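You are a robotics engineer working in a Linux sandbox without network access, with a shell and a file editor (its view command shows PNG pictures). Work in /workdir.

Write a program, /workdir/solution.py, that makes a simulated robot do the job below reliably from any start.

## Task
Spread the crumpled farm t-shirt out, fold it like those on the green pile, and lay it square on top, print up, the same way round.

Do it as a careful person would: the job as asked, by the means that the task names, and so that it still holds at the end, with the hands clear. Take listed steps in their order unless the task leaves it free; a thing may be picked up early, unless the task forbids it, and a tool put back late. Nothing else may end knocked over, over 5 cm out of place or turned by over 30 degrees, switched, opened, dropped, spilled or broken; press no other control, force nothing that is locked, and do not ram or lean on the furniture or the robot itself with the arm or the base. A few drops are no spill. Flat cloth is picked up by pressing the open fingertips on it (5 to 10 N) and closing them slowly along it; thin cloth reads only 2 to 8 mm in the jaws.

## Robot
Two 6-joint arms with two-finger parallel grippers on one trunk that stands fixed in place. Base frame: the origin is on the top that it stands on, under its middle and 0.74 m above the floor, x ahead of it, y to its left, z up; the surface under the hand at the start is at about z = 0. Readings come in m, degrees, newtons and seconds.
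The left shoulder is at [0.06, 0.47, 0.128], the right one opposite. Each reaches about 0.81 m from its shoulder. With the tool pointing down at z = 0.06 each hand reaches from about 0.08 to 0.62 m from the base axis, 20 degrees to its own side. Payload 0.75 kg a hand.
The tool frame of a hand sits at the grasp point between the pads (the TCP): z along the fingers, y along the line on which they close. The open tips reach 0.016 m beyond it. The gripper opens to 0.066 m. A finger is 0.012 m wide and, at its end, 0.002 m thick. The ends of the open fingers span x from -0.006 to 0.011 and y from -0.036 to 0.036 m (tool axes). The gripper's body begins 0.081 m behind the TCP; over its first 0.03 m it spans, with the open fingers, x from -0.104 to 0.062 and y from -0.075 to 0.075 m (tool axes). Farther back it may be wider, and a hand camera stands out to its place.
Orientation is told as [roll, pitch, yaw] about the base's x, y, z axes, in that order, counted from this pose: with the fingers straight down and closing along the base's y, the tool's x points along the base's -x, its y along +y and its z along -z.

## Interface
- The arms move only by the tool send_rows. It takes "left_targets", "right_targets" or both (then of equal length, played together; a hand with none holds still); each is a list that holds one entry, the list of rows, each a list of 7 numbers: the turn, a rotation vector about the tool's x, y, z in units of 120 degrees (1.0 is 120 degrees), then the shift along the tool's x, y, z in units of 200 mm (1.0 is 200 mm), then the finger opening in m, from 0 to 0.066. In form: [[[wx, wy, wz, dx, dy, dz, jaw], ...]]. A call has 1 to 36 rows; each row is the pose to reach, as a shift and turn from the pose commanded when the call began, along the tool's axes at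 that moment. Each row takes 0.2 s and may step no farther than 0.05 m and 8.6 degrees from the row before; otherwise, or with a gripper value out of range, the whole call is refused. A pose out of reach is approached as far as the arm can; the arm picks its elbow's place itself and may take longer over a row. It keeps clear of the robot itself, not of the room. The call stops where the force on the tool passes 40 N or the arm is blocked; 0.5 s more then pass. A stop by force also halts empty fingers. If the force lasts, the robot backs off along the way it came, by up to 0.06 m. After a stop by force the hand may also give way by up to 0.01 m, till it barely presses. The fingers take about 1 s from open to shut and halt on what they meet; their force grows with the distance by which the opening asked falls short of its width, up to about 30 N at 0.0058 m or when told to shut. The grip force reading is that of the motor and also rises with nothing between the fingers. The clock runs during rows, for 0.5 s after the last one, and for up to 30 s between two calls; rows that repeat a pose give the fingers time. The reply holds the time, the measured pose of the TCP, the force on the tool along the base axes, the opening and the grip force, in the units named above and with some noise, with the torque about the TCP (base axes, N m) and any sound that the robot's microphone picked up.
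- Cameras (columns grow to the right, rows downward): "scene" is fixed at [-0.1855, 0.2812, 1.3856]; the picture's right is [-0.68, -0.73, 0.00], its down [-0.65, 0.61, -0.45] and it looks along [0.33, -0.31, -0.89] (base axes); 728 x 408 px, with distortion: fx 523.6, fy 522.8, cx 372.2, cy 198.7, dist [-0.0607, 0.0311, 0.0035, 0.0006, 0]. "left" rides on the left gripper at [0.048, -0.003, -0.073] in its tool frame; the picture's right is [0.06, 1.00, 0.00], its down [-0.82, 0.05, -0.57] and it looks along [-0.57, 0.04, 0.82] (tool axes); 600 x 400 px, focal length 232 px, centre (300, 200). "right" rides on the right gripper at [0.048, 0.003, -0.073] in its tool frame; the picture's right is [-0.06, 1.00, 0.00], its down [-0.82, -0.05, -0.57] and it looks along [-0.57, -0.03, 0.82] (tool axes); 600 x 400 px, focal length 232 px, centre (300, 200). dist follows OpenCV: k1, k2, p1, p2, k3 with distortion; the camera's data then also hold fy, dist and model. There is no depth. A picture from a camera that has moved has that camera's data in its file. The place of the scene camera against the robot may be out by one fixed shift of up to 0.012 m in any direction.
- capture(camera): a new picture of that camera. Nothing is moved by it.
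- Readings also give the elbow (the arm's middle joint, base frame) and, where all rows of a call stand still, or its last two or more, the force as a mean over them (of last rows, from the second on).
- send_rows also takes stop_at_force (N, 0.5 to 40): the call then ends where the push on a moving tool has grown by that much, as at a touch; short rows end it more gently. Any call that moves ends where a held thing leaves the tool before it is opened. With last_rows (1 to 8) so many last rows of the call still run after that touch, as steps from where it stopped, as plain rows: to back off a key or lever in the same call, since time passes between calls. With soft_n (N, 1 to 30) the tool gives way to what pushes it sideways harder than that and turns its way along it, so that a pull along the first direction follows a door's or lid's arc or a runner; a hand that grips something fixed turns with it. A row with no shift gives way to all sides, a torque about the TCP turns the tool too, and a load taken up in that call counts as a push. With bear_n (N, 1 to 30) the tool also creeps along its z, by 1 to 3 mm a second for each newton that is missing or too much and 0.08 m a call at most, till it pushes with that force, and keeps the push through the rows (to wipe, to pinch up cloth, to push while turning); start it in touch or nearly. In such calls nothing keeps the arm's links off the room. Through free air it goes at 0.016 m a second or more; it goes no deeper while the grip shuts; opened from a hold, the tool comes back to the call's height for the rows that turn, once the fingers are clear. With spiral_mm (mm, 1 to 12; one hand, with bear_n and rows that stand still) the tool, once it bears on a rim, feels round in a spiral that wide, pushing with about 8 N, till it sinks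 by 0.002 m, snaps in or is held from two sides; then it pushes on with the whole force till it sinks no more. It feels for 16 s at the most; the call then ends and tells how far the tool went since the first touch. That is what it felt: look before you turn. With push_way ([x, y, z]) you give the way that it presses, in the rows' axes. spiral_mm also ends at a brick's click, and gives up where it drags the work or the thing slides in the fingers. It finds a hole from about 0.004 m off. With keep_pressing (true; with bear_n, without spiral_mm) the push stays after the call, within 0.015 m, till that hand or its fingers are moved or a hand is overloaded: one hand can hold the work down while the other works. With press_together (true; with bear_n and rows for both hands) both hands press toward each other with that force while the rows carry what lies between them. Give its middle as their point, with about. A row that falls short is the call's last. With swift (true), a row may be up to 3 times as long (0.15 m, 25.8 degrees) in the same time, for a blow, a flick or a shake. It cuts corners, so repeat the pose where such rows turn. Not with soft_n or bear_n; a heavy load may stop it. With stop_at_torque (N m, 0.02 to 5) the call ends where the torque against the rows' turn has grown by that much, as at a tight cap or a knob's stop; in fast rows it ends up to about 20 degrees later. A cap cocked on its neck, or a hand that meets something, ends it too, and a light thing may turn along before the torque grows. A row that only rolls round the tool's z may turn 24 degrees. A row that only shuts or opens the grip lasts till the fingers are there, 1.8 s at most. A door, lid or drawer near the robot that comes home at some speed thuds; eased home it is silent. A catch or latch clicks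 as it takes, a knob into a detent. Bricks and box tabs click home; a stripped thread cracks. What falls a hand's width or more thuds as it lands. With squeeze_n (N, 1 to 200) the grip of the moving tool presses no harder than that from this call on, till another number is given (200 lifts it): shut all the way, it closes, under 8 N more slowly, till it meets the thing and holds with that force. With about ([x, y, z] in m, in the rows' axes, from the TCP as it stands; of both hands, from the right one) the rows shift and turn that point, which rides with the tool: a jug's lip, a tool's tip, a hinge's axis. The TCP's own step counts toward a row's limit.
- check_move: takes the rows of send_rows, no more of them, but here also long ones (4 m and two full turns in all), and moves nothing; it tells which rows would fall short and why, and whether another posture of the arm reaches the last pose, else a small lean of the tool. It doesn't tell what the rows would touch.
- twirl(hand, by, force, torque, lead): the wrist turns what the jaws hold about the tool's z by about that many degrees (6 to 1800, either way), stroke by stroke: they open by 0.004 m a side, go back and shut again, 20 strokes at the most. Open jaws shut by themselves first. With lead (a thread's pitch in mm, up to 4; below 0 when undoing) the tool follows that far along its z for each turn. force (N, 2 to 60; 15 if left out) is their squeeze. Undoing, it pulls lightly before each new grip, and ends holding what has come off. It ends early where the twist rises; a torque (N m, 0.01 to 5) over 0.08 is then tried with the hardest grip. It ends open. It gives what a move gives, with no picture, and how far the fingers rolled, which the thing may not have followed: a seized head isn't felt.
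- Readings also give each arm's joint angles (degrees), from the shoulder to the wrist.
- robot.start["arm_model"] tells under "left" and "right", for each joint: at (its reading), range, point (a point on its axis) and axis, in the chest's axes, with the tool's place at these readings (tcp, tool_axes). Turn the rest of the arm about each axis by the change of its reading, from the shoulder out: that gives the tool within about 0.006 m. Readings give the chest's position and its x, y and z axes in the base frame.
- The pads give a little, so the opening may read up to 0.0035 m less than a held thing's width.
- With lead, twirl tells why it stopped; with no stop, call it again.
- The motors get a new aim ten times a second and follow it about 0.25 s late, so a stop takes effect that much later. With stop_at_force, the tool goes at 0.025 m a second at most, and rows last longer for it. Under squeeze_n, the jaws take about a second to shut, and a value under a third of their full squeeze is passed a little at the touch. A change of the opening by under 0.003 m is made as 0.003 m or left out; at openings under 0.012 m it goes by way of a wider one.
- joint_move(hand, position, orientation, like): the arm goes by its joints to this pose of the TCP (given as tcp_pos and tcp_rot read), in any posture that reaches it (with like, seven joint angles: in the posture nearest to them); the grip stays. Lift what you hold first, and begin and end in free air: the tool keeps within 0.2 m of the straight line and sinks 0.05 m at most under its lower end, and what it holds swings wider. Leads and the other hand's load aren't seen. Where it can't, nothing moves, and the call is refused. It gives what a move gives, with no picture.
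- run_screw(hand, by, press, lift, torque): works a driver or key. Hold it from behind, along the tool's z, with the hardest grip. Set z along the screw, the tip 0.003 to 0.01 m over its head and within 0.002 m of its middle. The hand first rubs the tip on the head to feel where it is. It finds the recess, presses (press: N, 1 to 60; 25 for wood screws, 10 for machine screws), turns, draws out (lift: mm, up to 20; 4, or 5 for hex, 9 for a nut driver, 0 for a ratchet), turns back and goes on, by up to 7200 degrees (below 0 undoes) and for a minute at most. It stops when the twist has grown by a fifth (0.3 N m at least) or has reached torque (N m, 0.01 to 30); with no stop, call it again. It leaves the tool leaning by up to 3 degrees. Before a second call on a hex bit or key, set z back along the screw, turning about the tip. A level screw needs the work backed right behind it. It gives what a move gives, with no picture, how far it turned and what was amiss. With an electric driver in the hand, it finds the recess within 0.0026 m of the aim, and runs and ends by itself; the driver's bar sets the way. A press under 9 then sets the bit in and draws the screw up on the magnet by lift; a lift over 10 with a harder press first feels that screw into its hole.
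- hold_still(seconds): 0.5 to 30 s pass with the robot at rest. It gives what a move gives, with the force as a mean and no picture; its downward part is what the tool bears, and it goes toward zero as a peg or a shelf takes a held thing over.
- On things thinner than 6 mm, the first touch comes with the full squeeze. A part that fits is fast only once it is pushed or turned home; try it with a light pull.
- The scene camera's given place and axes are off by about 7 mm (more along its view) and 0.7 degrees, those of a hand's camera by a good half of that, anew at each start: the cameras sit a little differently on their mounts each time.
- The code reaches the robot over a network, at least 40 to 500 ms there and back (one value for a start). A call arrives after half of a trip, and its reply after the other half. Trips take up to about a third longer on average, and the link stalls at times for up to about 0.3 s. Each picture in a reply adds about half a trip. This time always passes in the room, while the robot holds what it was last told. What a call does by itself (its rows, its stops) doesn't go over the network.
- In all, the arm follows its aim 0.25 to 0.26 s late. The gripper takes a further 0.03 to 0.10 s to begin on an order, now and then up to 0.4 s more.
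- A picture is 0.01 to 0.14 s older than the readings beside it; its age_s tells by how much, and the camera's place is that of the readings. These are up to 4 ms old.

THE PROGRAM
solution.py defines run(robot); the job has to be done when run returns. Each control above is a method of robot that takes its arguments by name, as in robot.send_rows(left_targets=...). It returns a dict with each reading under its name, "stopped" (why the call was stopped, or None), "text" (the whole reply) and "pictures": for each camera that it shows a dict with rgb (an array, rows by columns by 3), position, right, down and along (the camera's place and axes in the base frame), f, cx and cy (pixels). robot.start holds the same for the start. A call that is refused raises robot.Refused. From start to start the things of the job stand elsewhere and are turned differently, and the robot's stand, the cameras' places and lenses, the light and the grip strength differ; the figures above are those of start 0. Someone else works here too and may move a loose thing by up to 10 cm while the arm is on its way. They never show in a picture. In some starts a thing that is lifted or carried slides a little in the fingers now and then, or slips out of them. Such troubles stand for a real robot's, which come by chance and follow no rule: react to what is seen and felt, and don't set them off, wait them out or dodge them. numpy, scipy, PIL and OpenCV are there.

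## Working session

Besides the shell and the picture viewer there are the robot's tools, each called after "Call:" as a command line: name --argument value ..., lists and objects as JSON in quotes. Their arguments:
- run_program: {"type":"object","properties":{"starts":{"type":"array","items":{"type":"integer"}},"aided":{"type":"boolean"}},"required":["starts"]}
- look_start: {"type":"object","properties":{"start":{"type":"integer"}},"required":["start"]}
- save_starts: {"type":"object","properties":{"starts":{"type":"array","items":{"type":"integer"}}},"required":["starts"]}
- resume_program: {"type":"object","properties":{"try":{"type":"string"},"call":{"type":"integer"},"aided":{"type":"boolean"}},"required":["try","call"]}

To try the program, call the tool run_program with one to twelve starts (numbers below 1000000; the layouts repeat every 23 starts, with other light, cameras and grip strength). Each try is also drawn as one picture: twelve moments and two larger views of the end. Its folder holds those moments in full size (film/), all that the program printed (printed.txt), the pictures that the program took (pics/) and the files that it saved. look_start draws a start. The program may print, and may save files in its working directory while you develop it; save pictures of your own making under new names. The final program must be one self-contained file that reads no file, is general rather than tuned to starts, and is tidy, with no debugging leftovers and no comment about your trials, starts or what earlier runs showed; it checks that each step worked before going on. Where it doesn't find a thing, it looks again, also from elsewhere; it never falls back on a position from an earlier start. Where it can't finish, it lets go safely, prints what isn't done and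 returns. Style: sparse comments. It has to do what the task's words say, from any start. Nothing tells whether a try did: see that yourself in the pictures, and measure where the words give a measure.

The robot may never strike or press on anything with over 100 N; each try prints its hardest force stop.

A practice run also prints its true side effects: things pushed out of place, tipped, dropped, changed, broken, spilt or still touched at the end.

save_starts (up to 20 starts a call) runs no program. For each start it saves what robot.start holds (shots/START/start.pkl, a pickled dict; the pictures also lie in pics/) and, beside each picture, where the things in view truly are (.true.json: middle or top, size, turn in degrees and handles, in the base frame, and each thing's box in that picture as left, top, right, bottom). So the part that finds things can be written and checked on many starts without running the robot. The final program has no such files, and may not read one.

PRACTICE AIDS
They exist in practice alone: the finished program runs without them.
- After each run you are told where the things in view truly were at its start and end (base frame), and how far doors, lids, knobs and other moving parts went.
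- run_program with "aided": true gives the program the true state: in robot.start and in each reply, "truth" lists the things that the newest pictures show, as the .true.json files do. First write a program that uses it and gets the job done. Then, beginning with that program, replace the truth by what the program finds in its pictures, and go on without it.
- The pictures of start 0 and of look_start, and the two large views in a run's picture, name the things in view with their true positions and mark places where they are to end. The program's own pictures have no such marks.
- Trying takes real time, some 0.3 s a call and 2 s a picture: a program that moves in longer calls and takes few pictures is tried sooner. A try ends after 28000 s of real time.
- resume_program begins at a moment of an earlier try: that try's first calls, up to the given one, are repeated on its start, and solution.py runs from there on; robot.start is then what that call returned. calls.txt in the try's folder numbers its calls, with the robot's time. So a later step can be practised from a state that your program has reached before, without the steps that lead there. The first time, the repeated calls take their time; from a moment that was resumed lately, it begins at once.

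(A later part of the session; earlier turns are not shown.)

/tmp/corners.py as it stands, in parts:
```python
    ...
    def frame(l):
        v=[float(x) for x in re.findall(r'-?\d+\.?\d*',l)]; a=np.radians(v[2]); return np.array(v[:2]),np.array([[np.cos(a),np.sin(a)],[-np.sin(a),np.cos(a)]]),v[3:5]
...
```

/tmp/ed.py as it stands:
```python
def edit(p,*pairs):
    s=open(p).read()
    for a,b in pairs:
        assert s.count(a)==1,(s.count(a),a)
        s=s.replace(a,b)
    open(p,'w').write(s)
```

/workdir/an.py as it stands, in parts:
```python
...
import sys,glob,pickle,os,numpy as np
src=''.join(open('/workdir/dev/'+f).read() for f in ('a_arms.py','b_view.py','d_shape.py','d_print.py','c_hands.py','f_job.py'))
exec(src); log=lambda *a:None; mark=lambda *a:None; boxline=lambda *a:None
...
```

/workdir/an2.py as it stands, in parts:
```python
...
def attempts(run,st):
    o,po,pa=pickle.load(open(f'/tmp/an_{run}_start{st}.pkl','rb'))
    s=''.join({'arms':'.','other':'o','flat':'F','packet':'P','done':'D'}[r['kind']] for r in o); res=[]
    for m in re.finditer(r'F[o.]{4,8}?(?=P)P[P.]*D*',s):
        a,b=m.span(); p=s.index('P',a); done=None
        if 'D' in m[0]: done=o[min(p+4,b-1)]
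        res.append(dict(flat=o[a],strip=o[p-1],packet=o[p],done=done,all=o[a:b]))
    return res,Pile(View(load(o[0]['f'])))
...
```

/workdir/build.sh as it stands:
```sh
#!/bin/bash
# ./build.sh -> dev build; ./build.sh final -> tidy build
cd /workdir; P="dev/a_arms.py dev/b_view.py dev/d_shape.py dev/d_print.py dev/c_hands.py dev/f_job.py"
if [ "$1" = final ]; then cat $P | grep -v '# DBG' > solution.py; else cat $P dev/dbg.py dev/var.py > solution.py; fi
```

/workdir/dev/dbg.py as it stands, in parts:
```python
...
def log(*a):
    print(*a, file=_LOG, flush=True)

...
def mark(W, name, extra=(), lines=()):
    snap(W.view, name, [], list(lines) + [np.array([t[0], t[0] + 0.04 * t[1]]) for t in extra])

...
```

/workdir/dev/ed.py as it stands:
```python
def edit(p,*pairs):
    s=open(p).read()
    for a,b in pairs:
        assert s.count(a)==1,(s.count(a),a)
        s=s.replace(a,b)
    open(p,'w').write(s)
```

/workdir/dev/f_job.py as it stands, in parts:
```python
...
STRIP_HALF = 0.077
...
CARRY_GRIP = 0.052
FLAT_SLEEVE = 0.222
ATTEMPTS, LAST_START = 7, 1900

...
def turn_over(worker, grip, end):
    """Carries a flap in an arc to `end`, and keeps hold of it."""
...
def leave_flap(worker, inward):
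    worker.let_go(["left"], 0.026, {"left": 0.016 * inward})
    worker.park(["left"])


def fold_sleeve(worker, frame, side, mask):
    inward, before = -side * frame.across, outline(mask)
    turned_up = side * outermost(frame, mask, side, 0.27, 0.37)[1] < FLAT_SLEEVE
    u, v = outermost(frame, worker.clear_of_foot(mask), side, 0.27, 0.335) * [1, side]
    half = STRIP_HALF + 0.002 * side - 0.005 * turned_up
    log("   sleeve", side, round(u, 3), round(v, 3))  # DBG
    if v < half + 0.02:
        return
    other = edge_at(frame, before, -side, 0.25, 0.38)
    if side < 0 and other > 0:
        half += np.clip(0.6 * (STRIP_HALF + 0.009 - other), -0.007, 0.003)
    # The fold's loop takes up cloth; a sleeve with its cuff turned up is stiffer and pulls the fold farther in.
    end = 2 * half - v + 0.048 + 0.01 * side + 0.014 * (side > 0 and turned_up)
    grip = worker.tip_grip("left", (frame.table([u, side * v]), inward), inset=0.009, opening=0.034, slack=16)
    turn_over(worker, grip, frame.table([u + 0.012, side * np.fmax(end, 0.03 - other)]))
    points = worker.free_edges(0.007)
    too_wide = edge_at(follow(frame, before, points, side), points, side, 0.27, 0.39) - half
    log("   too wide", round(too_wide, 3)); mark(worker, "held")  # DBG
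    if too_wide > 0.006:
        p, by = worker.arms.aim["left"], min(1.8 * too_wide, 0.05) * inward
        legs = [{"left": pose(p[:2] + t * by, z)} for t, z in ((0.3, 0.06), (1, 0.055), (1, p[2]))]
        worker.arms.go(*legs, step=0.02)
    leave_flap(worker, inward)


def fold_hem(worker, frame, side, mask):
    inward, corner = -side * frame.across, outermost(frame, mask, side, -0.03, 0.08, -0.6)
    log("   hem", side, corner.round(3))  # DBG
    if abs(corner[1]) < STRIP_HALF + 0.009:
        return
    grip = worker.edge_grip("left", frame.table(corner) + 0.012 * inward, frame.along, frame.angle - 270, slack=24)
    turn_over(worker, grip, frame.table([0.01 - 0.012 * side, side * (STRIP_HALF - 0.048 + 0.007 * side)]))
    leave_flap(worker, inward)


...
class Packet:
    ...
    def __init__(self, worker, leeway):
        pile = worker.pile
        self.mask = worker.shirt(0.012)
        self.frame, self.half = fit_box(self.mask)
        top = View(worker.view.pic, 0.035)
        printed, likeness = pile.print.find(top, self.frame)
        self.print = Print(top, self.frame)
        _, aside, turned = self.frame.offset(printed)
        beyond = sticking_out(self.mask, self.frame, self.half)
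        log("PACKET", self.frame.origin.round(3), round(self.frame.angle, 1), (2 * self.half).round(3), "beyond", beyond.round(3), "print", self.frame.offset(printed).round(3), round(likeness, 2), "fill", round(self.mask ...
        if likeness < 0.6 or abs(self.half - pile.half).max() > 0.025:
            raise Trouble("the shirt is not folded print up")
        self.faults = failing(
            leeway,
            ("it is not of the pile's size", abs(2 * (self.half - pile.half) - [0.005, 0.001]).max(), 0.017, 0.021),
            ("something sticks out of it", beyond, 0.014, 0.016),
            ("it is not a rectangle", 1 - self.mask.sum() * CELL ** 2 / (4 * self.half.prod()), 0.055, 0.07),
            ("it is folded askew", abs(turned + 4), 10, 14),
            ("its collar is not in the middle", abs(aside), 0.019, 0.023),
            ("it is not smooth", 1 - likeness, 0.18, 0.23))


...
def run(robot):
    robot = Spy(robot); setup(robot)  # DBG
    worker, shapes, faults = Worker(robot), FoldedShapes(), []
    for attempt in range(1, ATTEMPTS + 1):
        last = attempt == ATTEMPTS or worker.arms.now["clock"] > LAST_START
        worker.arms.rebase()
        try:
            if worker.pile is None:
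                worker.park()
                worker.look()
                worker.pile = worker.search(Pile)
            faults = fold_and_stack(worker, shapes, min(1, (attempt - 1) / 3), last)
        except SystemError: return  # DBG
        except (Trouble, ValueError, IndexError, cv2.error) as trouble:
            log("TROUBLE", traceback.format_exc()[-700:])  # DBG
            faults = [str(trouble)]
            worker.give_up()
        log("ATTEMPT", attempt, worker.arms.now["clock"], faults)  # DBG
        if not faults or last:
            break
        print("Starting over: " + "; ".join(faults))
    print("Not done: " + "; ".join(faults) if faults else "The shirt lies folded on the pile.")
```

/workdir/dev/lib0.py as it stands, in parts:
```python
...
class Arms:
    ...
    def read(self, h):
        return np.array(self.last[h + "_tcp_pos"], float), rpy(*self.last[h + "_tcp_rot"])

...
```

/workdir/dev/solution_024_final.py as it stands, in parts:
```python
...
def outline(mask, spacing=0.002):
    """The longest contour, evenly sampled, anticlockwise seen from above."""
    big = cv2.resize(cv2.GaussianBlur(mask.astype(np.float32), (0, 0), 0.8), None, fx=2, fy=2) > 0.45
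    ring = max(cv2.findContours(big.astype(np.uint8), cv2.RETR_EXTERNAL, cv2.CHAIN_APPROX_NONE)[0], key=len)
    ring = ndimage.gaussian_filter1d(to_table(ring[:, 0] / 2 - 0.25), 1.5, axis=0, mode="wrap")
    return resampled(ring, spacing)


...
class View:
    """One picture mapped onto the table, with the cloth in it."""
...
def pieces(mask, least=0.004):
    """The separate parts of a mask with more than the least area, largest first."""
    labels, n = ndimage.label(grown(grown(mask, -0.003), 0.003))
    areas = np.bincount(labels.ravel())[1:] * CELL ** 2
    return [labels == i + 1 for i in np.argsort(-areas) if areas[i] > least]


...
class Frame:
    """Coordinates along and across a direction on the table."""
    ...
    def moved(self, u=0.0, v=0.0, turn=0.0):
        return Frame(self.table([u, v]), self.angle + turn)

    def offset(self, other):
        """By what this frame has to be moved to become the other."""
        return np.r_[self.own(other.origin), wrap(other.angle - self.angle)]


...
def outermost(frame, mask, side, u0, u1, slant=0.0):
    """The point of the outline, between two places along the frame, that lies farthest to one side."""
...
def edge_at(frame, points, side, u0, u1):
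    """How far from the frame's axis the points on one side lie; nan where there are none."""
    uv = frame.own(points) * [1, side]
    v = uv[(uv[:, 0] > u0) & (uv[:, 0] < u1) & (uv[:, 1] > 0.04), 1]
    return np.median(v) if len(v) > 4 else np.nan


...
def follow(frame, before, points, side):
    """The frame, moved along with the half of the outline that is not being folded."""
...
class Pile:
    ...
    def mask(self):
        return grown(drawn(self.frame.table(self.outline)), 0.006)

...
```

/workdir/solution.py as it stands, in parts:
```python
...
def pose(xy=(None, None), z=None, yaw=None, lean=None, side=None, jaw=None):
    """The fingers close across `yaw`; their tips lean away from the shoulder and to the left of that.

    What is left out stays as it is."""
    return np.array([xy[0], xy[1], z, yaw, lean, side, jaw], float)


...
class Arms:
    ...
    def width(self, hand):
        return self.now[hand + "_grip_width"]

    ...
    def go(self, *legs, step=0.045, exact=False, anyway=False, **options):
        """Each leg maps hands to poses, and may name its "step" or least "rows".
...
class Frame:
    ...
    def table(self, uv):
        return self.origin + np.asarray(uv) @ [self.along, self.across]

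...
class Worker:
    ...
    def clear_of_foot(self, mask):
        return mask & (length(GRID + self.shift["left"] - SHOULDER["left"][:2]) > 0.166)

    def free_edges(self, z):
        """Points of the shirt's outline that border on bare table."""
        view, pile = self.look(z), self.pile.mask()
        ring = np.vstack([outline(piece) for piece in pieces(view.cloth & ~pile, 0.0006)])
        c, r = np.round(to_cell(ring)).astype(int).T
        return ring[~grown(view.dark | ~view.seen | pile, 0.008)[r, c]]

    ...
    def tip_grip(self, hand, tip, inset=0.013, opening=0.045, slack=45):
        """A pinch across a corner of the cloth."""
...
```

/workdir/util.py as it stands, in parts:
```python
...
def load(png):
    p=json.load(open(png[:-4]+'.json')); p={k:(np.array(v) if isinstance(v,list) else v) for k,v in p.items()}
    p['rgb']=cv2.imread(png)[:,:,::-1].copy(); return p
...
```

```bash
cd /workdir; cat > /tmp/stage.py <<'E'
import sys; sys.path.insert(0,'/workdir')
from an2 import *
rows=[]
us=np.array([0.04,0.1,0.16,0.22,0.28,0.33,0.37])
def prof(fr,ring,side): return np.array([edge_at(fr,ring,side,u-0.02,u+0.02) for u in us])*1e3
for st in range(1000,1012):
    A,pile=attempts('024',st)
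    for i,a in enumerate(A):
        seq=[r for r in a['all'] if r['kind'] in('flat','other')]
        seq=[r for r in seq if r['n']<a['packet']['n']]
        fr=Frame(*a['flat']['fr']); ms=[pieces(View(load(r['f']),0.007).cloth&~pile.mask())[0] for r in seq]
        tips_=[outermost(fr,ms[0],s,0.27,0.37)[1]*s for s in (1,-1)]
        hems=[outermost(fr,ms[0],s,-0.03,0.08,-0.6) for s in (1,-1)]
        print(st,i+1,len(seq),'tips',(1e3*np.array(tips_)).round(),'hem',(1e3*np.array(hems)).round().tolist(),'fit %.2f'%a['flat']['fit'])
        for k,side in zip((1,2,3,4),(1,1,-1,-1)):
            if k>=len(ms): break
            f0=fr; fr=follow(fr,outline(ms[k-1]),outline(ms[k]),side)
            print('      ',k,'R',prof(fr,outline(ms[k]),1).round(),'L',prof(fr,outline(ms[k]),-1).round(),'moved',(f0.moved(0.25).offset(fr.moved(0.25))*[1e3,1e3,1]).round())
E
OMP_NUM_THREADS=1 python /tmp/stage.py > /tmp/stage.txt; grep -v '^       1 ' /tmp/stage.txt | head -0; cat /tmp/stage.txt | sed 's/\.//g; s/  */ /g' | head -180
```

```text
1000 1 5 tips [242 237] hem [[170, 1360], [90, -1520]] fit 094
 1 R [ 73 121 85 57 62 66 65] L [151 152 153 155 207 224 153] moved [ 2 1 -1]
 2 R [56 69 81 83 81 79 74] L [152 152 152 154 209 226 155] moved [-10 -0 3]
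 3 R [56 68 82 83 81 79 73] L [121 111 101 98 92 90 86] moved [-0 -0 0]
 4 R [56 68 81 83 81 79 74] L [ 85 100 102 98 92 90 86] moved [-0 0 -0]
1000 2 6 tips [211 182] hem [[80, 1540], [30, -1480]] fit 090
 1 R [ 86 107 88 62 74 82 87] L [154 160 158 156 175 150 119] moved [ 1 1 -1]
 2 R [66 77 86 93 98 98 97] L [155 160 157 155 175 153 123] moved [-8 -1 2]
 3 R [66 77 86 93 97 98 97] L [127 116 105 95 86 78 71] moved [-0 0 0]
 4 R [66 77 86 93 97 98 97] L [127 117 106 95 86 78 71] moved [ 0 0 -0]
1000 3 5 tips [247 242] hem [[60, 1530], [30, -1450]] fit 097
 1 R [ 92 134 94 60 61 60 59] L [153 157 157 156 211 232 162] moved [-0 -0 0]
 2 R [59 53 70 72 68 65 61] L [148 156 157 156 212 235 165] moved [-37 -3 10]
 3 R [60 52 69 71 68 65 61] L [95 93 90 86 83 83 83] moved [1 0 0]
 4 R [59 53 69 71 69 65 61] L [95 93 90 86 83 83 83] moved [ 0 0 -0]
1000 4 5 tips [237 234] hem [[100, 1560], [30, -1410]] fit 096
 1 R [ 81 135 97 57 60 61 62] L [149 154 155 157 204 225 158] moved [ 1 1 -0]
 2 R [86 78 74 73 71 68 63] L [147 152 154 155 205 227 163] moved [-8 -1 2]
 3 R [86 78 74 72 71 68 65] L [123 96 82 81 84 89 92] moved [0 1 0]
 4 R [87 80 75 73 70 68 65] L [76 86 84 83 85 89 92] moved [-0 1 -0]
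1000 5 6 tips [239 201] hem [[110, 1540], [200, -1390]] fit 093
 1 R [ 66 142 101 54 55 58 61] L [143 151 153 155 172 194 163] moved [ 1 0 -0]
 2 R [80 90 61 61 61 63 61] L [139 150 152 156 173 195 163] moved [-17 -1 4]
 3 R [82 91 61 60 60 63 63] L [ 93 113 78 78 77 78 80] moved [ 3 -5 -1]
 4 R [84 90 62 60 61 63 63] L [70 79 77 77 76 78 80] moved [ 1 -1 0]
1001 1 5 tips [241 232] hem [[130, 1350], [120, -1500]] fit 093
 1 R [ 92 131 103 76 84 85 86] L [154 155 153 150 208 213 147] moved [-0 -0 -0]
 2 R [70 86 97 98 98 96 91] L [153 153 151 150 208 215 150] moved [-20 -4 6]
 3 R [69 86 98 99 98 96 91] L [111 141 91 75 73 75 72] moved [-1 -1 -0]
 4 R [67 86 98 99 98 96 91] L [75 78 80 78 76 76 73] moved [-0 0 -0]
1002 1 5 tips [234 194] hem [[60, 1590], [70, -1300]] fit 091
 1 R [131 109 78 69 73 71 67] L [139 154 156 155 173 188 150] moved [ 0 -0 -0]
 2 R [87 85 79 71 73 71 67] L [139 154 156 155 173 188 151] moved [-1 0 -0]
 3 R [89 85 77 70 72 71 68] L [116 114 84 85 83 80 77] moved [5 7 3]
 4 R [90 85 78 69 72 71 68] L [54 66 77 84 83 81 79] moved [-1 0 -0]
1003 1 5 tips [238 232] hem [[130, 1340], [310, -1540]] fit 090
 1 R [ 79 124 95 64 69 73 74] L [115 153 152 153 192 224 168] moved [ 0 0 -0]
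 2 R [48 67 73 76 77 79 79] L [112 152 152 153 191 226 171] moved [-15 -1 4]
 3 R [49 66 72 75 79 80 78] L [ 80 147 100 74 74 73 77] moved [ 1 -2 1]
 4 R [48 66 73 76 79 80 79] L [75 77 74 75 74 73 76] moved [ 0 -1 0]
1004 1 5 tips [214 229] hem [[90, 1540], [120, -1480]] fit 093
 1 R [ 99 143 108 78 77 79 79] L [152 154 155 153 205 218 141] moved [ 2 1 -1]
 2 R [60 76 91 98 97 94 93] L [155 154 152 151 204 220 144] moved [-19 -3 5]
 3 R [62 76 92 97 96 94 93] L [104 149 105 67 67 68 66] moved [ 0 -1 0]
 4 R [61 77 92 97 96 94 93] L [69 77 78 73 71 70 67] moved [-0 -0 0]
1004 2 5 tips [231 226] hem [[170, 1540], [360, -1520]] fit 094
 1 R [ 85 142 97 68 70 72 71] L [150 154 154 155 187 218 169] moved [ 0 0 -0]
 2 R [65 89 93 92 85 80 75] L [147 152 153 155 188 219 171] moved [-14 -1 4]
 3 R [65 89 93 91 85 81 75] L [ 96 142 96 81 86 89 87] moved [-0 -0 0]
 4 R [63 88 94 92 85 80 73] L [56 66 80 85 88 89 87] moved [-6 -0 -2]
1004 3 5 tips [244 185] hem [[210, 1490], [170, -1490]] fit 093
 1 R [ 90 142 105 74 74 77 77] L [153 157 158 157 182 172 150] moved [ 1 1 -0]
 2 R [68 68 86 89 88 89 85] L [153 157 156 155 183 174 152] moved [-22 -4 5]
 3 R [67 67 85 90 89 89 86] L [ 77 142 99 50 52 53 58] moved [0 1 0]
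 4 R [66 68 85 90 90 89 86] L [66 66 67 61 58 54 57] moved [ 0 0 -0]
1004 4 5 tips [205 234] hem [[280, 1540], [120, -1490]] fit 092
 1 R [ 79 126 91 64 70 73 74] L [153 154 155 157 204 226 158] moved [ 2 1 -1]
 2 R [57 72 86 90 88 87 83] L [154 153 154 154 205 229 161] moved [-10 -1 3]
 3 R [57 71 85 90 89 87 83] L [119 131 85 80 80 80 80] moved [ 1 -1 0]
 4 R [55 72 86 91 89 87 82] L [73 83 83 82 80 82 80] moved [-0 0 -0]
1004 5 5 tips [205 192] hem [[280, 1400], [390, -1490]] fit 090
 1 R [ 69 139 94 69 73 79 77] L [150 150 150 151 190 180 161] moved [ 0 0 -1]
 2 R [51 71 83 85 85 82 73] L [151 150 149 149 190 181 162] moved [-11 -2 3]
 3 R [50 68 82 86 85 83 73] L [ 94 151 103 67 68 74 77] moved [-1 8 2]
 4 R [47 70 84 87 85 82 73] L [61 74 77 75 74 74 76] moved [-1 0 -0]
1004 6 5 tips [210 233] hem [[80, 1520], [130, -1440]] fit 094
 1 R [ 93 134 101 76 84 88 92] L [149 154 154 153 199 225 171] moved [ 1 0 -0]
 2 R [66 88 97 98 98 95 95] L [149 155 153 152 198 225 172] moved [-18 -3 6]
 3 R [67 89 96 98 99 96 94] L [ 92 137 87 73 74 75 74] moved [ 1 -1 -0]
 4 R [66 88 97 99 99 96 94] L [68 77 76 74 74 75 75] moved [-4 -0 -1]
1004 7 5 tips [233 213] hem [[150, 1540], [220, -1270]] fit 091
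 1 R [ 89 137 92 66 67 68 67] L [135 143 146 149 171 205 171] moved [ 0 0 -0]
 2 R [88 83 80 82 78 73 70] L [133 143 146 149 170 204 174] moved [-4 -1 1]
 3 R [84 84 80 82 78 74 69] L [ 86 143 114 77 75 79 80] moved [ 1 -1 1]
 4 R [84 83 80 82 78 74 69] L [73 86 85 79 80 80 80] moved [ 0 -0 0]
1005 1 5 tips [238 239] hem [[140, 1540], [70, -1270]] fit 093
 1 R [108 107 87 76 78 76 76] L [136 145 150 153 208 230 165] moved [ 0 -0 -0]
 2 R [76 86 89 88 87 84 82] L [135 144 149 151 209 231 164] moved [-9 -2 3]
 3 R [77 86 89 87 87 84 81] L [116 107 76 72 72 73 70] moved [ 0 -0 0]
 4 R [75 86 90 88 88 83 81] L [55 63 68 71 72 72 70] moved [-2 0 -1]
1006 1 5 tips [239 238] hem [[130, 1530], [40, -1540]] fit 097
 1 R [ 97 128 89 70 72 75 76] L [158 160 160 157 210 231 162] moved [0 0 0]
 2 R [97 99 94 89 86 84 80] L [154 157 158 158 210 234 164] moved [-19 -0 5]
 3 R [98 98 94 89 86 83 80] L [133 104 88 83 82 84 83] moved [ 0 -0 0]
 4 R [100 99 93 88 85 83 80] L [59 74 80 83 83 84 83] moved [-0 1 -1]
1006 2 5 tips [233 186] hem [[60, 1500], [70, -1380]] fit 092
 1 R [ 89 133 92 61 73 75 74] L [150 153 152 150 165 182 153] moved [ 1 1 -0]
 2 R [57 73 78 82 86 82 81] L [149 153 150 150 164 181 156] moved [-16 -1 4]
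 3 R [58 73 78 82 86 84 80] L [ 96 138 109 73 75 79 79] moved [ 1 -1 1]
 4 R [59 73 78 82 85 83 81] L [64 85 86 85 82 82 81] moved [-1 1 -0]
1006 3 5 tips [245 225] hem [[50, 1600], [230, -1560]] fit 096
 1 R [ 83 142 95 63 65 66 66] L [156 157 157 158 199 216 159] moved [ 1 1 -0]
 2 R [59 70 78 81 78 75 73] L [157 156 155 155 202 224 167] moved [-23 -2 7]
 3 R [58 70 78 81 78 76 74] L [118 142 100 80 82 84 85] moved [0 1 0]
 4 R [59 71 78 81 77 76 74] L [82 88 89 85 85 87 86] moved [-1 1 -0]
1006 4 5 tips [242 225] hem [[90, 1540], [100, -1470]] fit 095
 1 R [ 85 131 93 64 67 68 67] L [157 158 158 155 193 213 157] moved [ 1 0 -0]
 2 R [50 69 83 83 82 82 79] L [155 157 156 152 194 217 163] moved [-15 -1 4]
 3 R [50 68 82 83 83 82 80] L [106 96 89 84 82 83 83] moved [0 0 0]
 4 R [49 69 83 82 82 82 80] L [60 75 79 83 82 83 83] moved [-0 1 -1]
1006 5 5 tips [241 234] hem [[40, 1450], [160, -1540]] fit 097
 1 R [ 90 128 96 71 73 76 76] L [155 158 157 156 206 222 161] moved [ 0 0 -0]
 2 R [56 69 84 87 86 84 81] L [155 158 157 155 206 224 165] moved [-14 -2 4]
 3 R [59 69 83 87 86 84 81] L [120 139 92 77 78 76 76] moved [ 1 -1 0]
 4 R [57 71 84 87 86 84 80] L [62 75 78 79 79 77 76] moved [-1 0 -0]
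1007 1 5 tips [195 240] hem [[70, 1510], [70, -1440]] fit 094
 1 R [ 87 140 111 73 71 73 77] L [148 158 158 154 209 224 158] moved [ 1 0 -0]
 2 R [79 88 88 87 84 82 79] L [146 156 155 156 210 227 162] moved [-4 0 1]
 3 R [79 88 88 87 84 82 79] L [111 91 77 76 77 78 76] moved [-0 -0 0]
 4 R [79 89 89 87 84 82 80] L [46 60 68 74 77 79 78] moved [-2 0 -1]
1008 1 6 tips [240 190] hem [[90, 1470], [90, -1450]] fit 093
 1 R [106 112 83 75 76 76 73] L [154 157 157 156 168 182 158] moved [ 3 -2 -1]
 2 R [75 94 96 91 88 84 79] L [152 156 156 157 169 183 159] moved [-6 0 2]
 3 R [ 45 74 113 96 89 63 nan] L [108 166 190 90 nan nan nan] moved [ 1 -57 -35]
 4 R [ nan 66 105 138 149 70 nan] L [204 231 135 54 nan nan nan] moved [53 45 2]
1008 2 6 tips [233 187] hem [[110, 1480], [290, -1430]] fit 091
 1 R [ 80 138 103 69 69 65 60] L [144 156 156 151 163 179 154] moved [-0 -4 -1]
 2 R [100 90 82 82 81 76 68] L [144 155 154 152 163 179 160] moved [-7 -1 2]
 3 R [101 89 82 82 81 77 68] L [112 132 96 83 78 75 73] moved [ 0 -1 -0]
 4 R [103 91 81 82 81 76 68] L [77 87 86 83 78 76 73] moved [-1 0 -0]
1008 3 5 tips [240 190] hem [[100, 1480], [60, -1340]] fit 094
 1 R [ 92 118 93 72 75 75 75] L [141 157 156 154 168 184 155] moved [-0 -2 -0]
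 2 R [84 93 92 92 93 90 88] L [141 156 155 154 167 184 161] moved [-10 -2 3]
 3 R [86 94 92 91 92 90 90] L [84 81 79 70 72 71 67] moved [2 1 0]
 4 R [86 94 92 91 92 90 89] L [84 81 79 70 72 71 67] moved [-0 0 0]
1008 4 7 tips [234 192] hem [[20, 1520], [100, -1460]] fit 093
 1 R [ 88 137 105 72 71 74 75] L [148 148 149 149 84 144 nan] moved [ 0 0 -0]
 2 R [ 93 135 106 71 70 74 75] L [148 148 148 149 164 183 168] moved [ 3 -1 -1]
 3 R [110 112 96 87 83 76 69] L [122 130 136 147 173 196 165] moved [-13 -3 8]
 4 R [109 110 108 118 83 48 nan] L [ 78 118 70 41 nan nan nan] moved [ -3 -38 -13]
1008 5 5 tips [214 192] hem [[30, 1380], [100, -1560]] fit 093
 1 R [ 71 138 112 71 74 82 86] L [150 154 156 157 188 189 156] moved [ 4 2 -2]
 2 R [78 94 97 95 96 95 94] L [151 153 154 156 188 189 157] moved [-3 -0 1]
 3 R [81 93 96 94 94 97 95] L [110 122 74 67 65 66 68] moved [5 1 1]
 4 R [82 94 96 95 95 95 95] L [65 61 67 68 64 64 61] moved [-0 -0 0]
1009 1 5 tips [206 200] hem [[80, 1450], [50, -1480]] fit 091
 1 R [ 87 108 86 72 80 85 89] L [147 153 154 152 174 194 146] moved [ 1 1 -1]
 2 R [91 93 93 94 93 92 90] L [146 152 152 151 174 196 150] moved [-5 -0 1]
 3 R [89 93 94 95 94 93 89] L [105 138 108 66 67 68 65] moved [ 1 -0 0]
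 4 R [87 93 93 96 94 93 89] L [67 69 66 67 69 68 65] moved [ 1 -1 1]
1010 1 6 tips [208 188] hem [[100, 1510], [220, -1550]] fit 089
 1 R [ 89 115 94 70 79 85 89] L [149 152 155 153 173 184 131] moved [ 1 1 -1]
 2 R [75 91 95 97 97 95 91] L [151 151 152 151 172 185 132] moved [-9 -2 3]
 3 R [78 91 94 96 96 95 91] L [123 145 114 76 68 66 58] moved [-1 8 3]
 4 R [78 91 94 96 96 95 91] L [103 94 75 73 69 66 58] moved [-0 0 0]
1010 2 5 tips [233 236] hem [[240, 1430], [240, -1550]] fit 094
 1 R [ 89 118 92 73 75 75 73] L [155 155 153 152 204 224 153] moved [ 1 0 -0]
 2 R [80 89 88 88 85 80 77] L [155 155 154 152 204 226 153] moved [-15 -1 4]
 3 R [80 90 86 88 85 81 78] L [106 100 93 87 83 82 79] moved [1 4 1]
 4 R [82 90 86 87 85 81 77] L [94 96 93 90 84 82 78] moved [-2 -1 -0]
1010 3 7 tips [228 225] hem [[130, 1380], [280, -1530]] fit 092
 1 R [103 126 98 73 74 75 79] L [156 154 153 150 101 193 47] moved [ 1 1 -0]
 2 R [104 126 99 75 76 76 80] L [155 154 153 150 196 216 147] moved [ 0 -0 -0]
 3 R [69 86 82 80 78 76 78] L [162 161 160 158 205 227 158] moved [-12 7 3]
 4 R [70 85 81 79 79 76 78] L [118 147 93 83 86 90 87] moved [1 1 0]
1011 1 5 tips [244 249] hem [[-30, 1460], [130, -1550]] fit 096
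 1 R [ 93 123 81 65 70 76 80] L [160 159 157 158 217 232 163] moved [ 4 -1 -1]
 2 R [83 91 86 81 81 80 79] L [159 158 157 159 218 233 163] moved [-0 0 0]
 3 R [82 90 85 81 80 81 78] L [130 125 77 78 77 78 80] moved [1 1 0]
 4 R [83 90 85 81 80 81 78] L [60 65 72 78 77 80 80] moved [-0 -0 -0]
1011 2 5 tips [242 227] hem [[30, 1490], [80, -1590]] fit 096
 1 R [ 86 139 111 73 72 75 75] L [159 158 158 157 190 218 172] moved [ 0 1 -0]
 2 R [68 76 82 82 80 79 76] L [157 156 157 157 190 220 174] moved [-8 -0 2]
 3 R [70 75 82 82 80 79 75] L [128 119 77 77 80 82 80] moved [1 0 0]
 4 R [69 75 83 81 79 79 76] L [56 63 72 78 81 83 81] moved [-2 1 -1]
```

```bash
cd /workdir; for r in 021 022 023; do for d in runs/${r}_start*; do echo "== $d"; grep -hE "^ +(sleeve|too wide|PROFILE|hem) |STRIP" $d/log.txt $d/*/log.txt 2>/dev/null | sed -E 's/\[[^]]*\] +[0-9.]+ //; s/  +/ /g' | tr '\n' ';' | sed 's/PROFILE fold_//g; s/STRIP[^;]*;/&\n/g' | cut -c1-420; done; done 2>&1 | grep -v '^$' | tail -90
```

```text
== runs/021_start0
 sleeve 1 0.331 0.224; too wide -0.009; sleeve 1 59 138 109 82 69 70 70; hem 1 [0.075 0.144]; hem 1 74 79 90 90 89 87 83; sleeve -1 0.334 0.234; too wide nan; sleeve -1 88 126 74 72 71 72 69; hem -1 [ 0.055 -0.145]; hem -1 57 69 71 71 69 71 68;STRIP [0.308 0.137] -0.3 [0.41 0.156];
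== runs/021_start10
 sleeve 1 0.335 0.209; too wide 0.031; sleeve 1 69 130 91 67 76 83 84; hem 1 [0.066 0.142]; hem 1 73 76 88 92 95 97 94; sleeve -1 0.306 0.217; too wide 0.006; sleeve -1 108 130 84 79 79 83 82; hem -1 [ 0.047 -0.152]; hem -1 59 73 75 78 79 82 82;STRIP [0.292 0.153] -2.6 [0.405 0.172];
== runs/021_start13
 sleeve 1 0.333 0.248; too wide 0.005; sleeve 1 100 122 99 83 85 85 81; hem 1 [0.036 0.15 ]; hem 1 70 90 94 95 91 89 81; sleeve -1 0.311 0.236; too wide -0.008; sleeve -1 64 147 78 55 63 69 73; hem -1 [ 0.079 -0.13 ]; hem -1 75 57 64 67 70 72 74;STRIP [0.296 0.134] -8.8 [0.411 0.16 ];
== runs/021_start15
 sleeve 1 0.334 0.191; too wide 0.015; sleeve 1 65 151 119 93 68 65 67; hem 1 [0.069 0.154]; hem 1 83 103 101 95 90 85 77; sleeve -1 0.335 0.186; too wide -0.0; sleeve -1 113 119 82 81 78 73 86; hem -1 [ 0.045 -0.141]; hem -1 62 75 80 82 79 74 88;STRIP [0.325 0.146] -1.2 [0.413 0.172];
 sleeve 1 0.321 0.233; too wide -0.004; sleeve 1 100 101 79 70 74 75 74; hem 1 [0.021 0.117]; hem 1 76 91 91 88 86 85 80; sleeve -1 0.318 0.233; too wide 0.003; sleeve -1 128 122 86 85 83 84 82; hem -1 [ 0.041 -0.149]; hem -1 73 84 85 86 83 84 82;STRIP [0.417 0.17 ];
== runs/021_start17
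 sleeve 1 0.333 0.189; too wide -0.006; sleeve 1 86 148 127 107 76 68 72; hem 1 [0.053 0.158]; hem 1 72 97 103 104 102 101 100; sleeve -1 0.334 0.18; too wide 0.007; sleeve -1 83 147 107 73 69 74 72; hem -1 [ 0.059 -0.153]; hem -1 77 82 72 74 73 74 72;STRIP [0.414 0.176];
== runs/021_start2
 sleeve 1 0.334 0.195; too wide 0.02; sleeve 1 79 137 104 84 84 85 75; hem 1 [0.056 0.149]; hem 1 59 78 86 88 87 84 75; sleeve -1 0.313 0.237; too wide -0.004; sleeve -1 127 106 79 75 76 77 76; hem -1 [ 0.042 -0.145]; hem -1 57 69 78 78 78 80 76;STRIP [0.31 0.121] -0.8 [0.421 0.16 ];
 sleeve 1 0.33 0.224; too wide 0.001; sleeve 1 75 141 105 77 82 82 82; hem 1 [0.062 0.156]; hem 1 82 91 87 86 90 89 85; sleeve -1 0.328 0.238; too wide -0.008; sleeve -1 78 139 92 67 71 75 77; hem -1 [ 0.064 -0.151]; hem -1 68 69 72 71 73 76 77;STRIP [0.419 0.16 ];
== runs/021_start23
 sleeve 1 0.334 0.191; too wide 0.031; sleeve 1 64 138 97 70 76 84 83; hem 1 [0.071 0.147]; hem 1 96 96 93 95 92 91 85; sleeve -1 0.332 0.183; too wide 0.004; sleeve -1 106 125 81 77 78 75 77; hem -1 [ 0.062 -0.145]; hem -1 67 67 74 77 79 79 77;STRIP [0.305 0.133] -5.8 [0.409 0.168];
== runs/021_start3
 sleeve 1 0.333 0.228; too wide 0.002; sleeve 1 76 143 114 83 82 81 77; hem 1 [0.061 0.144]; hem 1 82 90 96 94 93 86 78; sleeve -1 0.335 0.192; too wide -0.013; sleeve -1 69 164 130 93 63 61 57; hem -1 [ 0.069 -0.165]; hem -1 63 64 72 70 66 62 57;STRIP [0.407 0.156];
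== runs/021_start4
 sleeve 1 0.327 0.242; too wide -0.004; sleeve 1 83 126 92 71 77 78 76; hem 1 [0.058 0.143]; hem 1 65 76 83 84 84 82 79; sleeve -1 0.318 0.236; too wide 0.0; sleeve -1 122 123 82 83 83 83 82; hem -1 [ 0.045 -0.146]; hem -1 79 81 81 83 83 85 83;STRIP [0.302 0.142] -0.7 [0.427 0.164];
 sleeve 1 0.334 0.194; too wide 0.034; sleeve 1 66 145 104 72 77 84 87; hem 1 [0.073 0.153]; hem 1 100 96 79 84 86 88 85; sleeve -1 0.317 0.232; too wide 0.006; sleeve -1 98 95 89 86 83 83 81; hem -1 [-0. -0.098]; hem -1 78 92 90 87 85 84 80;STRIP [0.41 0.171];
== runs/021_start5
 sleeve 1 0.334 0.193; too wide 0.036; sleeve 1 66 141 103 78 80 85 90; hem 1 [0.07 0.153]; hem 1 96 100 99 97 95 93 89; sleeve -1 0.334 0.201; too wide 0.006; sleeve -1 72 141 94 63 67 70 71; hem -1 [ 0.074 -0.148]; hem -1 62 59 66 70 71 72 71;STRIP [0.417 0.164];
== runs/021_start6
 sleeve 1 0.326 0.237; too wide -0.002; sleeve 1 89 115 90 81 78 81 77; hem 1 [0.04 0.131]; hem 1 74 99 102 100 97 94 93; sleeve -1 0.311 0.227; too wide -0.012; sleeve -1 92 138 77 65 65 66 64; hem -1 [ 0.075 -0.148]; hem -1 82 64 67 67 65 67 64;STRIP [0.29 0.128] -1.9 [0.411 0.162];
== runs/021_start9
 sleeve 1 0.334 0.2; too wide 0.022; sleeve 1 72 126 84 67 76 83 84; hem 1 [0.061 0.139]; hem 1 92 97 89 88 93 94 95; sleeve -1 0.306 0.22; too wide -0.005; sleeve -1 106 142 85 73 71 71 69; hem -1 [ 0.052 -0.158]; hem -1 67 69 75 73 71 71 69;STRIP [0.275 0.131] -2.8 [0.409 0.164];
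 sleeve 1 0.277 0.187; too wide 0.019; sleeve 1 56 143 102 64 62 66 77; hem 1 [0.08 0.133]; hem 1 104 102 85 80 80 79 76; sleeve -1 0.325 0.205; too wide -0.004; sleeve -1 111 129 83 78 78 80 74; hem -1 [ 0.046 -0.148]; hem -1 58 70 76 78 80 81 75;STRIP [0.283 0.146] -2.0 [0.413 0.161];
== runs/022_start1
 sleeve 1 0.327 0.237; too wide -0.004; sleeve 1 75 130 80 65 64 68 67; hem 1 [0.064 0.137]; hem 1 78 86 84 82 81 78 73; sleeve -1 0.312 0.231; too wide -0.004; sleeve -1 80 132 85 75 76 81 81; hem -1 [ 0.063 -0.143]; hem -1 93 81 67 72 76 81 83;STRIP [0.309 0.144] -3.4 [0.424 0.157];
== runs/022_start11
 sleeve 1 0.334 0.222; too wide 0.012; sleeve 1 73 132 80 66 71 73 71; hem 1 [0.07 0.149]; hem 1 60 84 86 89 84 82 77; sleeve -1 0.333 0.186; too wide -0.008; sleeve -1 87 157 121 80 66 64 63; hem -1 [ 0.06 -0.168]; hem -1 77 82 74 73 70 66 63;STRIP [0.424 0.157];
== runs/022_start12
 sleeve 1 0.334 0.203; too wide 0.007; sleeve 1 68 139 97 66 65 67 70; hem 1 [0.074 0.146]; hem 1 69 78 88 85 82 79 73; sleeve -1 0.335 0.189; too wide 0.007; sleeve -1 69 156 119 78 65 69 72; hem -1 [ 0.071 -0.157]; hem -1 58 70 77 78 76 74 74;STRIP [0.413 0.155];
== runs/022_start14
 sleeve 1 0.334 0.195; too wide 0.012; sleeve 1 56 141 82 60 67 69 71; hem 1 [0.079 0.147]; hem 1 66 80 82 82 82 80 76; sleeve -1 0.334 0.186; too wide 0.007; sleeve -1 73 147 113 83 65 69 67; hem -1 [ 0.068 -0.153]; hem -1 69 74 64 67 71 71 66;STRIP [0.42 0.15];
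== runs/022_start16
 sleeve 1 0.334 0.202; too wide -0.012; sleeve 1 72 147 107 75 57 55 53; hem 1 [0.069 0.153]; hem 1 66 81 82 75 69 63 55; sleeve -1 0.311 0.232; too wide 0.004; sleeve -1 108 104 98 94 94 96 94; hem -1 [-0.002 -0.107]; hem -1 93 101 98 95 95 96 95;STRIP [0.417 0.17 ];
== runs/022_start18
 sleeve 1 0.333 0.205; too wide 0.01; sleeve 1 84 110 89 76 69 77 72; hem 1 [0.036 0.117]; hem 1 82 81 76 77 80 80 75; sleeve -1 0.315 0.214; too wide -0.003; sleeve -1 117 117 74 76 75 76 76; hem -1 [ 0.05 -0.144]; hem -1 61 64 71 74 75 78 77;STRIP [0.294 0.118] -2.6 [0.418 0.149];
== runs/022_start19
== runs/022_start20
 sleeve 1 0.334 0.201; too wide 0.014; sleeve 1 57 147 91 58 62 68 71; hem 1 [0.079 0.136]; hem 1 114 101 87 80 80 83 82; PROFILE tuck_in 1 71 94 94 91 88 85 81; sleeve -1 0.334 0.204; too wide 0.008; sleeve -1 75 149 113 73 73 75 70; hem -1 [ 0.071 -0.154]; hem -1 61 67 74 75 76 76 72;STRIP [0.313 0.133] -4.5 [0.413 0.162];
== runs/022_start21
 sleeve 1 0.326 0.242; too wide -0.008; sleeve 1 77 134 82 65 66 65 59; hem 1 [0.062 0.144]; hem 1 65 77 76 77 73 69 61; sleeve -1 0.334 0.184; too wide 0.009; sleeve -1 120 119 83 84 86 89 88; hem -1 [ 0.042 -0.14 ]; hem -1 74 81 85 87 87 89 88;STRIP [0.298 0.141] -0.3 [0.425 0.157];
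== runs/022_start22
 sleeve 1 0.335 0.2; too wide 0.005; sleeve 1 63 140 106 78 70 75 80; hem 1 [0.071 0.151]; hem 1 82 89 87 87 84 84 82; sleeve -1 0.327 0.239; too wide -0.007; sleeve -1 114 112 72 72 71 71 71; hem -1 [ 0.044 -0.136]; hem -1 55 64 70 72 71 71 71;STRIP [0.307 0.128] -1.5 [0.423 0.154];
== runs/022_start7
 sleeve 1 0.334 0.199; too wide 0.012; sleeve 1 62 140 98 65 68 71 70; hem 1 [0.077 0.142]; hem 1 81 89 82 84 84 81 74; sleeve -1 0.321 0.233; too wide -0.013; sleeve -1 129 110 85 81 78 79 78; hem -1 [ 0.035 -0.143]; hem -1 71 88 87 81 79 79 78;STRIP [0.411 0.165];
== runs/022_start8
 sleeve 1 0.331 0.197; too wide 0.012; sleeve 1 62 135 91 69 68 70 66; hem 1 [0.074 0.14 ]; hem 1 64 81 87 84 82 77 67; sleeve -1 0.31 0.225; too wide -0.003; sleeve -1 117 123 82 80 79 81 81; hem -1 [ 0.05 -0.148]; hem -1 56 63 75 78 79 83 82;STRIP [0.305 0.126] -2.9 [0.418 0.156];
== runs/023_start0
 sleeve 1 0.335 0.194; too wide 0.021; sleeve 1 59 132 89 67 70 71 75; hem 1 [0.071 0.14 ]; hem 1 59 83 88 87 85 81 78; sleeve -1 0.323 0.222; too wide nan; sleeve -1 82 158 105 76 79 80 77; hem -1 [ 0.06 -0.161]; hem -1 74 79 82 83 83 82 78;STRIP [0.293 0.151] -2.1 [0.412 0.165];
== runs/023_start10
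 sleeve 1 0.326 0.241; too wide -0.002; sleeve 1 105 103 84 73 76 75 73; hem 1 [0.022 0.121]; hem 1 70 91 90 88 87 81 77; sleeve -1 0.319 0.212; too wide -0.007; sleeve -1 64 176 132 91 69 71 70; hem -1 [ 0.08 -0.168]; hem -1 69 73 75 73 73 73 69;STRIP [0.269 0.143] -0.0 [0.407 0.16 ];
== runs/023_start13
 sleeve 1 0.332 0.236; too wide -0.005; sleeve 1 71 138 101 73 73 73 68; hem 1 [0.068 0.148]; hem 1 101 95 76 77 76 74 68; sleeve -1 0.307 0.229; too wide 0.001; sleeve -1 67 156 107 67 71 78 83; hem -1 [ 0.079 -0.161]; hem -1 57 69 74 75 75 79 82;STRIP [0.282 0.152] -8.0 [0.414 0.154];
== runs/023_start15
 sleeve 1 0.323 0.236; too wide -0.006; sleeve 1 77 118 84 73 71 70 74; hem 1 [0.056 0.143]; hem 1 72 94 92 89 85 78 77; sleeve -1 0.334 0.203; too wide 0.01; sleeve -1 68 95 78 68 72 75 74; hem -1 [ 0.012 -0.105]; hem -1 82 95 82 73 75 76 76;STRIP [0.405 0.169];
== runs/023_start17
 sleeve 1 0.335 0.195; too wide 0.034; sleeve 1 82 111 91 74 83 90 93; hem 1 [0.045 0.123]; hem 1 86 94 97 97 101 100 104; sleeve -1 0.321 0.235; too wide -0.002; sleeve -1 58 151 108 65 68 73 77; hem -1 [ 0.079 -0.151]; hem -1 63 66 69 68 70 73 77;STRIP [0.407 0.169];
== runs/023_start2
 sleeve 1 0.335 0.192; too wide 0.025; sleeve 1 77 115 86 63 69 77 71; hem 1 [0.05 0.122]; hem 1 103 96 91 87 87 86 76; sleeve -1 0.334 0.2; too wide 0.006; sleeve -1 108 108 77 78 80 83 75; hem -1 [ 0.047 -0.133]; hem -1 52 65 74 76 80 83 76;STRIP [0.307 0.13 ] -1.7 [0.417 0.163];
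== runs/023_start23
 sleeve 1 0.334 0.193; too wide 0.028; sleeve 1 61 147 98 67 71 73 69; hem 1 [0.079 0.146]; hem 1 61 85 86 88 86 80 70; sleeve -1 0.316 0.235; too wide -0.007; sleeve -1 97 89 77 76 76 77 79; hem -1 [-0.003 -0.1 ]; hem -1 79 87 83 79 78 77 79;STRIP [0.298 0.156] -2.5 [0.422 0.166];
== runs/023_start3
 sleeve 1 0.329 0.238; too wide 0.003; sleeve 1 87 128 93 78 80 82 80; hem 1 [0.047 0.145]; hem 1 66 88 91 95 94 92 88; sleeve -1 0.333 0.179; too wide 0.019; sleeve -1 64 143 93 62 65 70 68; hem -1 [ 0.079 -0.145]; hem -1 66 69 72 70 68 71 67;STRIP [0.417 0.161];
== runs/023_start4
 sleeve 1 0.325 0.238; too wide -0.001; sleeve 1 89 113 85 70 75 78 77; hem 1 [0.038 0.129]; hem 1 92 92 87 84 85 83 78; sleeve -1 0.334 0.184; too wide 0.012; sleeve -1 86 140 93 71 71 71 67; hem -1 [ 0.063 -0.152]; hem -1 71 63 73 72 72 73 68;STRIP [0.305 0.131] -0.0 [0.425 0.157];
== runs/023_start5
 sleeve 1 0.324 0.237; too wide -0.008; sleeve 1 103 104 78 71 71 71 71; hem 1 [0.026 0.119]; hem 1 82 91 89 89 87 84 80; sleeve -1 0.335 0.184; too wide 0.002; sleeve -1 104 139 92 77 75 77 72; hem -1 [ 0.048 -0.149]; hem -1 68 76 80 77 77 77 72;STRIP [0.418 0.163];
== runs/023_start6
 sleeve 1 0.333 0.188; too wide 0.019; sleeve 1 64 146 114 87 71 75 68; hem 1 [0.066 0.157]; hem 1 92 97 95 95 96 90 82; sleeve -1 0.316 0.23; too wide -0.006; sleeve -1 92 125 69 62 67 70 71; hem -1 [ 0.062 -0.14 ]; hem -1 64 61 62 62 67 70 71;STRIP [0.303 0.132] -3.7 [0.417 0.159];
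== runs/023_start9
```

```bash
cd /workdir; ls runs/024_start1001; cat truth.py; python - <<'E'
import json
r=json.load(open('/workdir/runs/023_start10/recs.json'))
print(json.dumps(r[-1]['truth'])[:1800])
E
cat /tmp/fit.py | head -60
```

```text
calls.txt
film
film.png
pics
printed.txt
solution.py
import sys,json,re,numpy as np
np.set_printoptions(suppress=True,linewidth=200)
run=sys.argv[1]
for s in sys.argv[2:]:
    d=f'runs/{run}_start{s}'; recs={r['n']:r for r in json.load(open(d+'/recs.json'))}
    last=None; pile=None
    for r in recs.values():
        for t in r['truth'] or []:
            if t['name']=='folded green t-shirt' and t['centre'][2]>0.02 and pile is None: pile=t
    for l in open(d+'/log.txt'):
        m=re.match(r'#(\d+) pic',l)
        if m:
            last=int(m[1])
            for t in recs[last]['truth'] or []:
                if t['name']=='folded green t-shirt' and t['centre'][2]>0.02: pile=t
        sh=last and [t for t in recs[last]['truth'] or [] if t['name']=='green farm t-shirt']
        if l.startswith('PACKET') and sh: top=sh[0]['top_z']; open_=sh[0]['lies_open']; pk=re.search(r'\] \S+ (\[.*?\])',l)[1]
        if l.startswith('DONE') and sh:
            sh=sh[0]; c=np.array(sh['corners'])[:,:2]-pile['centre'][:2]
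            c=c[np.lexsort((-c[:,1],c[:,0]>0))] if 0 else np.array([c[np.argmax(c@w)] for w in ([1,1],[1,-1],[-1,-1],[-1,1])])
            e=(abs(c)-[0.1145,0.0945])*1000
            print(s,pk,'top',top,round(sh['top_z']-0.042,3),'open',open_,sh['lies_open'],'corners FL FR NR NL',e.round().astype(int).tolist(),'neck',(1000*(np.array(sh['neck'][:2])-pile['centre'][:2])).round(),l.strip()[5:].replace('far near left right',''))
[{"name": "green farm t-shirt", "centre": [0.139, -0.235, 0.055], "corners": [[0.228, -0.356, 0.036], [0.241, -0.148, 0.055], [0.056, -0.153, 0.067], [0.043, -0.327, 0.056]], "top_z": 0.081, "own_corners": [[0.222, -0.231, 0.045], [0.228, -0.346, 0.032], [0.16, -0.192, 0.066], [0.162, -0.224, 0.049]], "lies_open": 0.29, "neck": [0.259, -0.233, 0.043]}, {"name": "castings tin", "centre": [0.552, -0.46, 0.37], "size": [0.058, 0.058, 0.06], "yaw": -82.0, "tilt": 0, "foot_top_z": [0.34, 0.4]}, {"name": "castings tin", "centre": [0.544, -0.388, 0.37], "size": [0.058, 0.058, 0.06], "yaw": -83.0, "tilt": 0, "foot_top_z": [0.34, 0.4]}, {"name": "folded green t-shirt", "centre": [0.153, -0.233, 0.031], "size": [0.189, 0.229, 0.021], "yaw": -89.0, "tilt": 0, "foot_top_z": [0.021, 0.042]}, {"name": "castings tin", "centre": [0.551, -0.316, 0.37], "size": [0.058, 0.058, 0.06], "yaw": -94.0, "tilt": 0, "foot_top_z": [0.34, 0.4]}, {"name": "folded green t-shirt", "centre": [0.151, -0.23, 0.01], "size": [0.189, 0.229, 0.021], "yaw": -91.0, "tilt": 0, "foot_top_z": [-0.002, 0.022]}, {"name": "castings tin", "centre": [0.545, -0.244, 0.37], "size": [0.058, 0.058, 0.06], "yaw": -99.0, "tilt": 0, "foot_top_z": [0.34, 0.4]}, {"name": "castings tin", "centre": [0.551, -0.172, 0.37], "size": [0.058, 0.058, 0.06], "yaw": -91.0, "tilt": 0, "foot_top_z": [0.34, 0.4]}]
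import re,glob,numpy as np
np.set_printoptions(suppress=True,linewidth=220)
print('run st | R: v wide hemprof | L: v wide prof | strip packet printaside top final')
for d in sorted(glob.glob('/workdir/runs/02[0-9]_start*'),key=lambda d:(d.split('/')[-1][:3],int(d.split('start')[1]))):
    cur={}; top=0
    try: L=open(d+'/log.txt').read().split('\n')
    except FileNotFoundError: continue
    for l in L:
        t=l.split()
        if ' pic scene' in l and l.endswith(')'): top=float(t[-1][:-1])
        if l.startswith('   sleeve'): side=t[1]; cur['v'+side]=float(t[3]); cur['u'+side]=float(t[2])
        if l.startswith('   too wide'): cur['w'+side]=float(t[2])
        if l.startswith('   PROFILE fold_hem'): cur['p'+t[2]]=np.array(t[-7:],float)
        if l.startswith('STRIP'): cur['strip']=float(re.findall(r'[\d.]+',l)[-1])
        if l.startswith('PACKET') and 'strip' in cur:
            m=re.match(r'PACKET \[.*?\] \S+ \[(.*?)\].*print \[(.*?)\] (\S+)',l); sz=np.array(m[1].split(),float); pr=np.array(m[2].split(),float)
            g=lambda k: cur.get(k,np.nan)
            print(d.split('/')[-1].ljust(12),'R %.0f %4.0f'%(1e3*g('v1'),1e3*g('w1')),g('p1').astype(int) if 'p1' in cur else '','L %.0f %4.0f'%(1e3*g('v-1'),1e3*g('w-1')),g('p-1').astype(int) if 'p-1' in cur else '','S %.0f P %.0f aside %4.0f like %s top %.0f'%(1e3*cur['strip'],1e3*sz[1],1e3*pr[1],m[3],1e3*top)); cur={}
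```

```bash
cd /workdir; cp dev/f_job.py dev/old/f_job_024.py; python - <<'E'
import sys; sys.path.insert(0,'dev')
from ed import edit
s=open('dev/f_job.py').read()
a=s.index('def fold_sleeve'); b=s.index('def fold_hem')
new='''def fold_sleeve(worker, frame, side, mask):
    """Turns a sleeve over and draws it in until the fold lies where it should."""
    inward, before = -side * frame.across, outline(mask)
    u, v = outermost(frame, worker.clear_of_foot(mask), side, 0.27, 0.335) * [1, side]
    other = edge_at(frame, before, -side, 0.25, 0.38)
    # The first fold widens as its hem is turned over; the second makes up the strip's width.
    half = STRIP_HALF - 0.003
    if side < 0 and other > 0:
        half += np.clip(STRIP_HALF + 0.006 - other, -0.006, 0.002)
    log("   sleeve", side, round(u, 3), round(v, 3), "half", round(half, 3))  # DBG
    if v < half + 0.02:
        return
    # The fold's loop takes up cloth.
    end = np.fmax(2 * half - v + 0.055 + 0.017 * side, 0.03 - other)
    grip = worker.tip_grip("left", (frame.table([u, side * v]), inward), inset=0.009, opening=0.034, slack=16)
    turn_over(worker, grip, frame.table([u + 0.012, side * end]))
    for _ in range(2):
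        points = worker.free_edges(0.007)
        too_wide = edge_at(follow(frame, before, points, side), points, side, 0.27, 0.39) - half
        log("   too wide", round(too_wide, 3)); mark(worker, "held")  # DBG
        pull = min(1.8 * too_wide, 0.05, end + other - 0.02)
        if not pull > 0.006:
            break
        p, end = worker.arms.aim["left"], end - pull
        worker.arms.go(*[{"left": pose(p[:2] + t * pull * inward, z)} for t, z in ((0.3, 0.06), (1, 0.055), (1, p[2]))],
                       step=0.02)
    leave_flap(worker, inward)


'''
open('dev/f_job.py','w').write(s[:a]+new+s[b:])
edit('dev/f_job.py',
 ("FLAT_SLEEVE = 0.222\n",""),
 ("side * (STRIP_HALF - 0.048 + 0.007 * side)","side * (STRIP_HALF - 0.051 + 0.009 * side)"),
 ("- [0.005, 0.001]).max(), 0.017, 0.021)","- [0.005, -0.002]).max(), 0.018, 0.021)"),
 ("min(1, (attempt - 1) / 3)","(attempt - 1) / 3.5"),
)
E
grep -n "FLAT_SLEEVE" dev/[a-f]_*.py; ./build.sh; cp solution.py dev/solution_025.py; python /tmp/t11.py 2>&1 | tail -3
```

```text
unused local steps_from_folded found
unused local spread step
unused local leave_on_pile away
```

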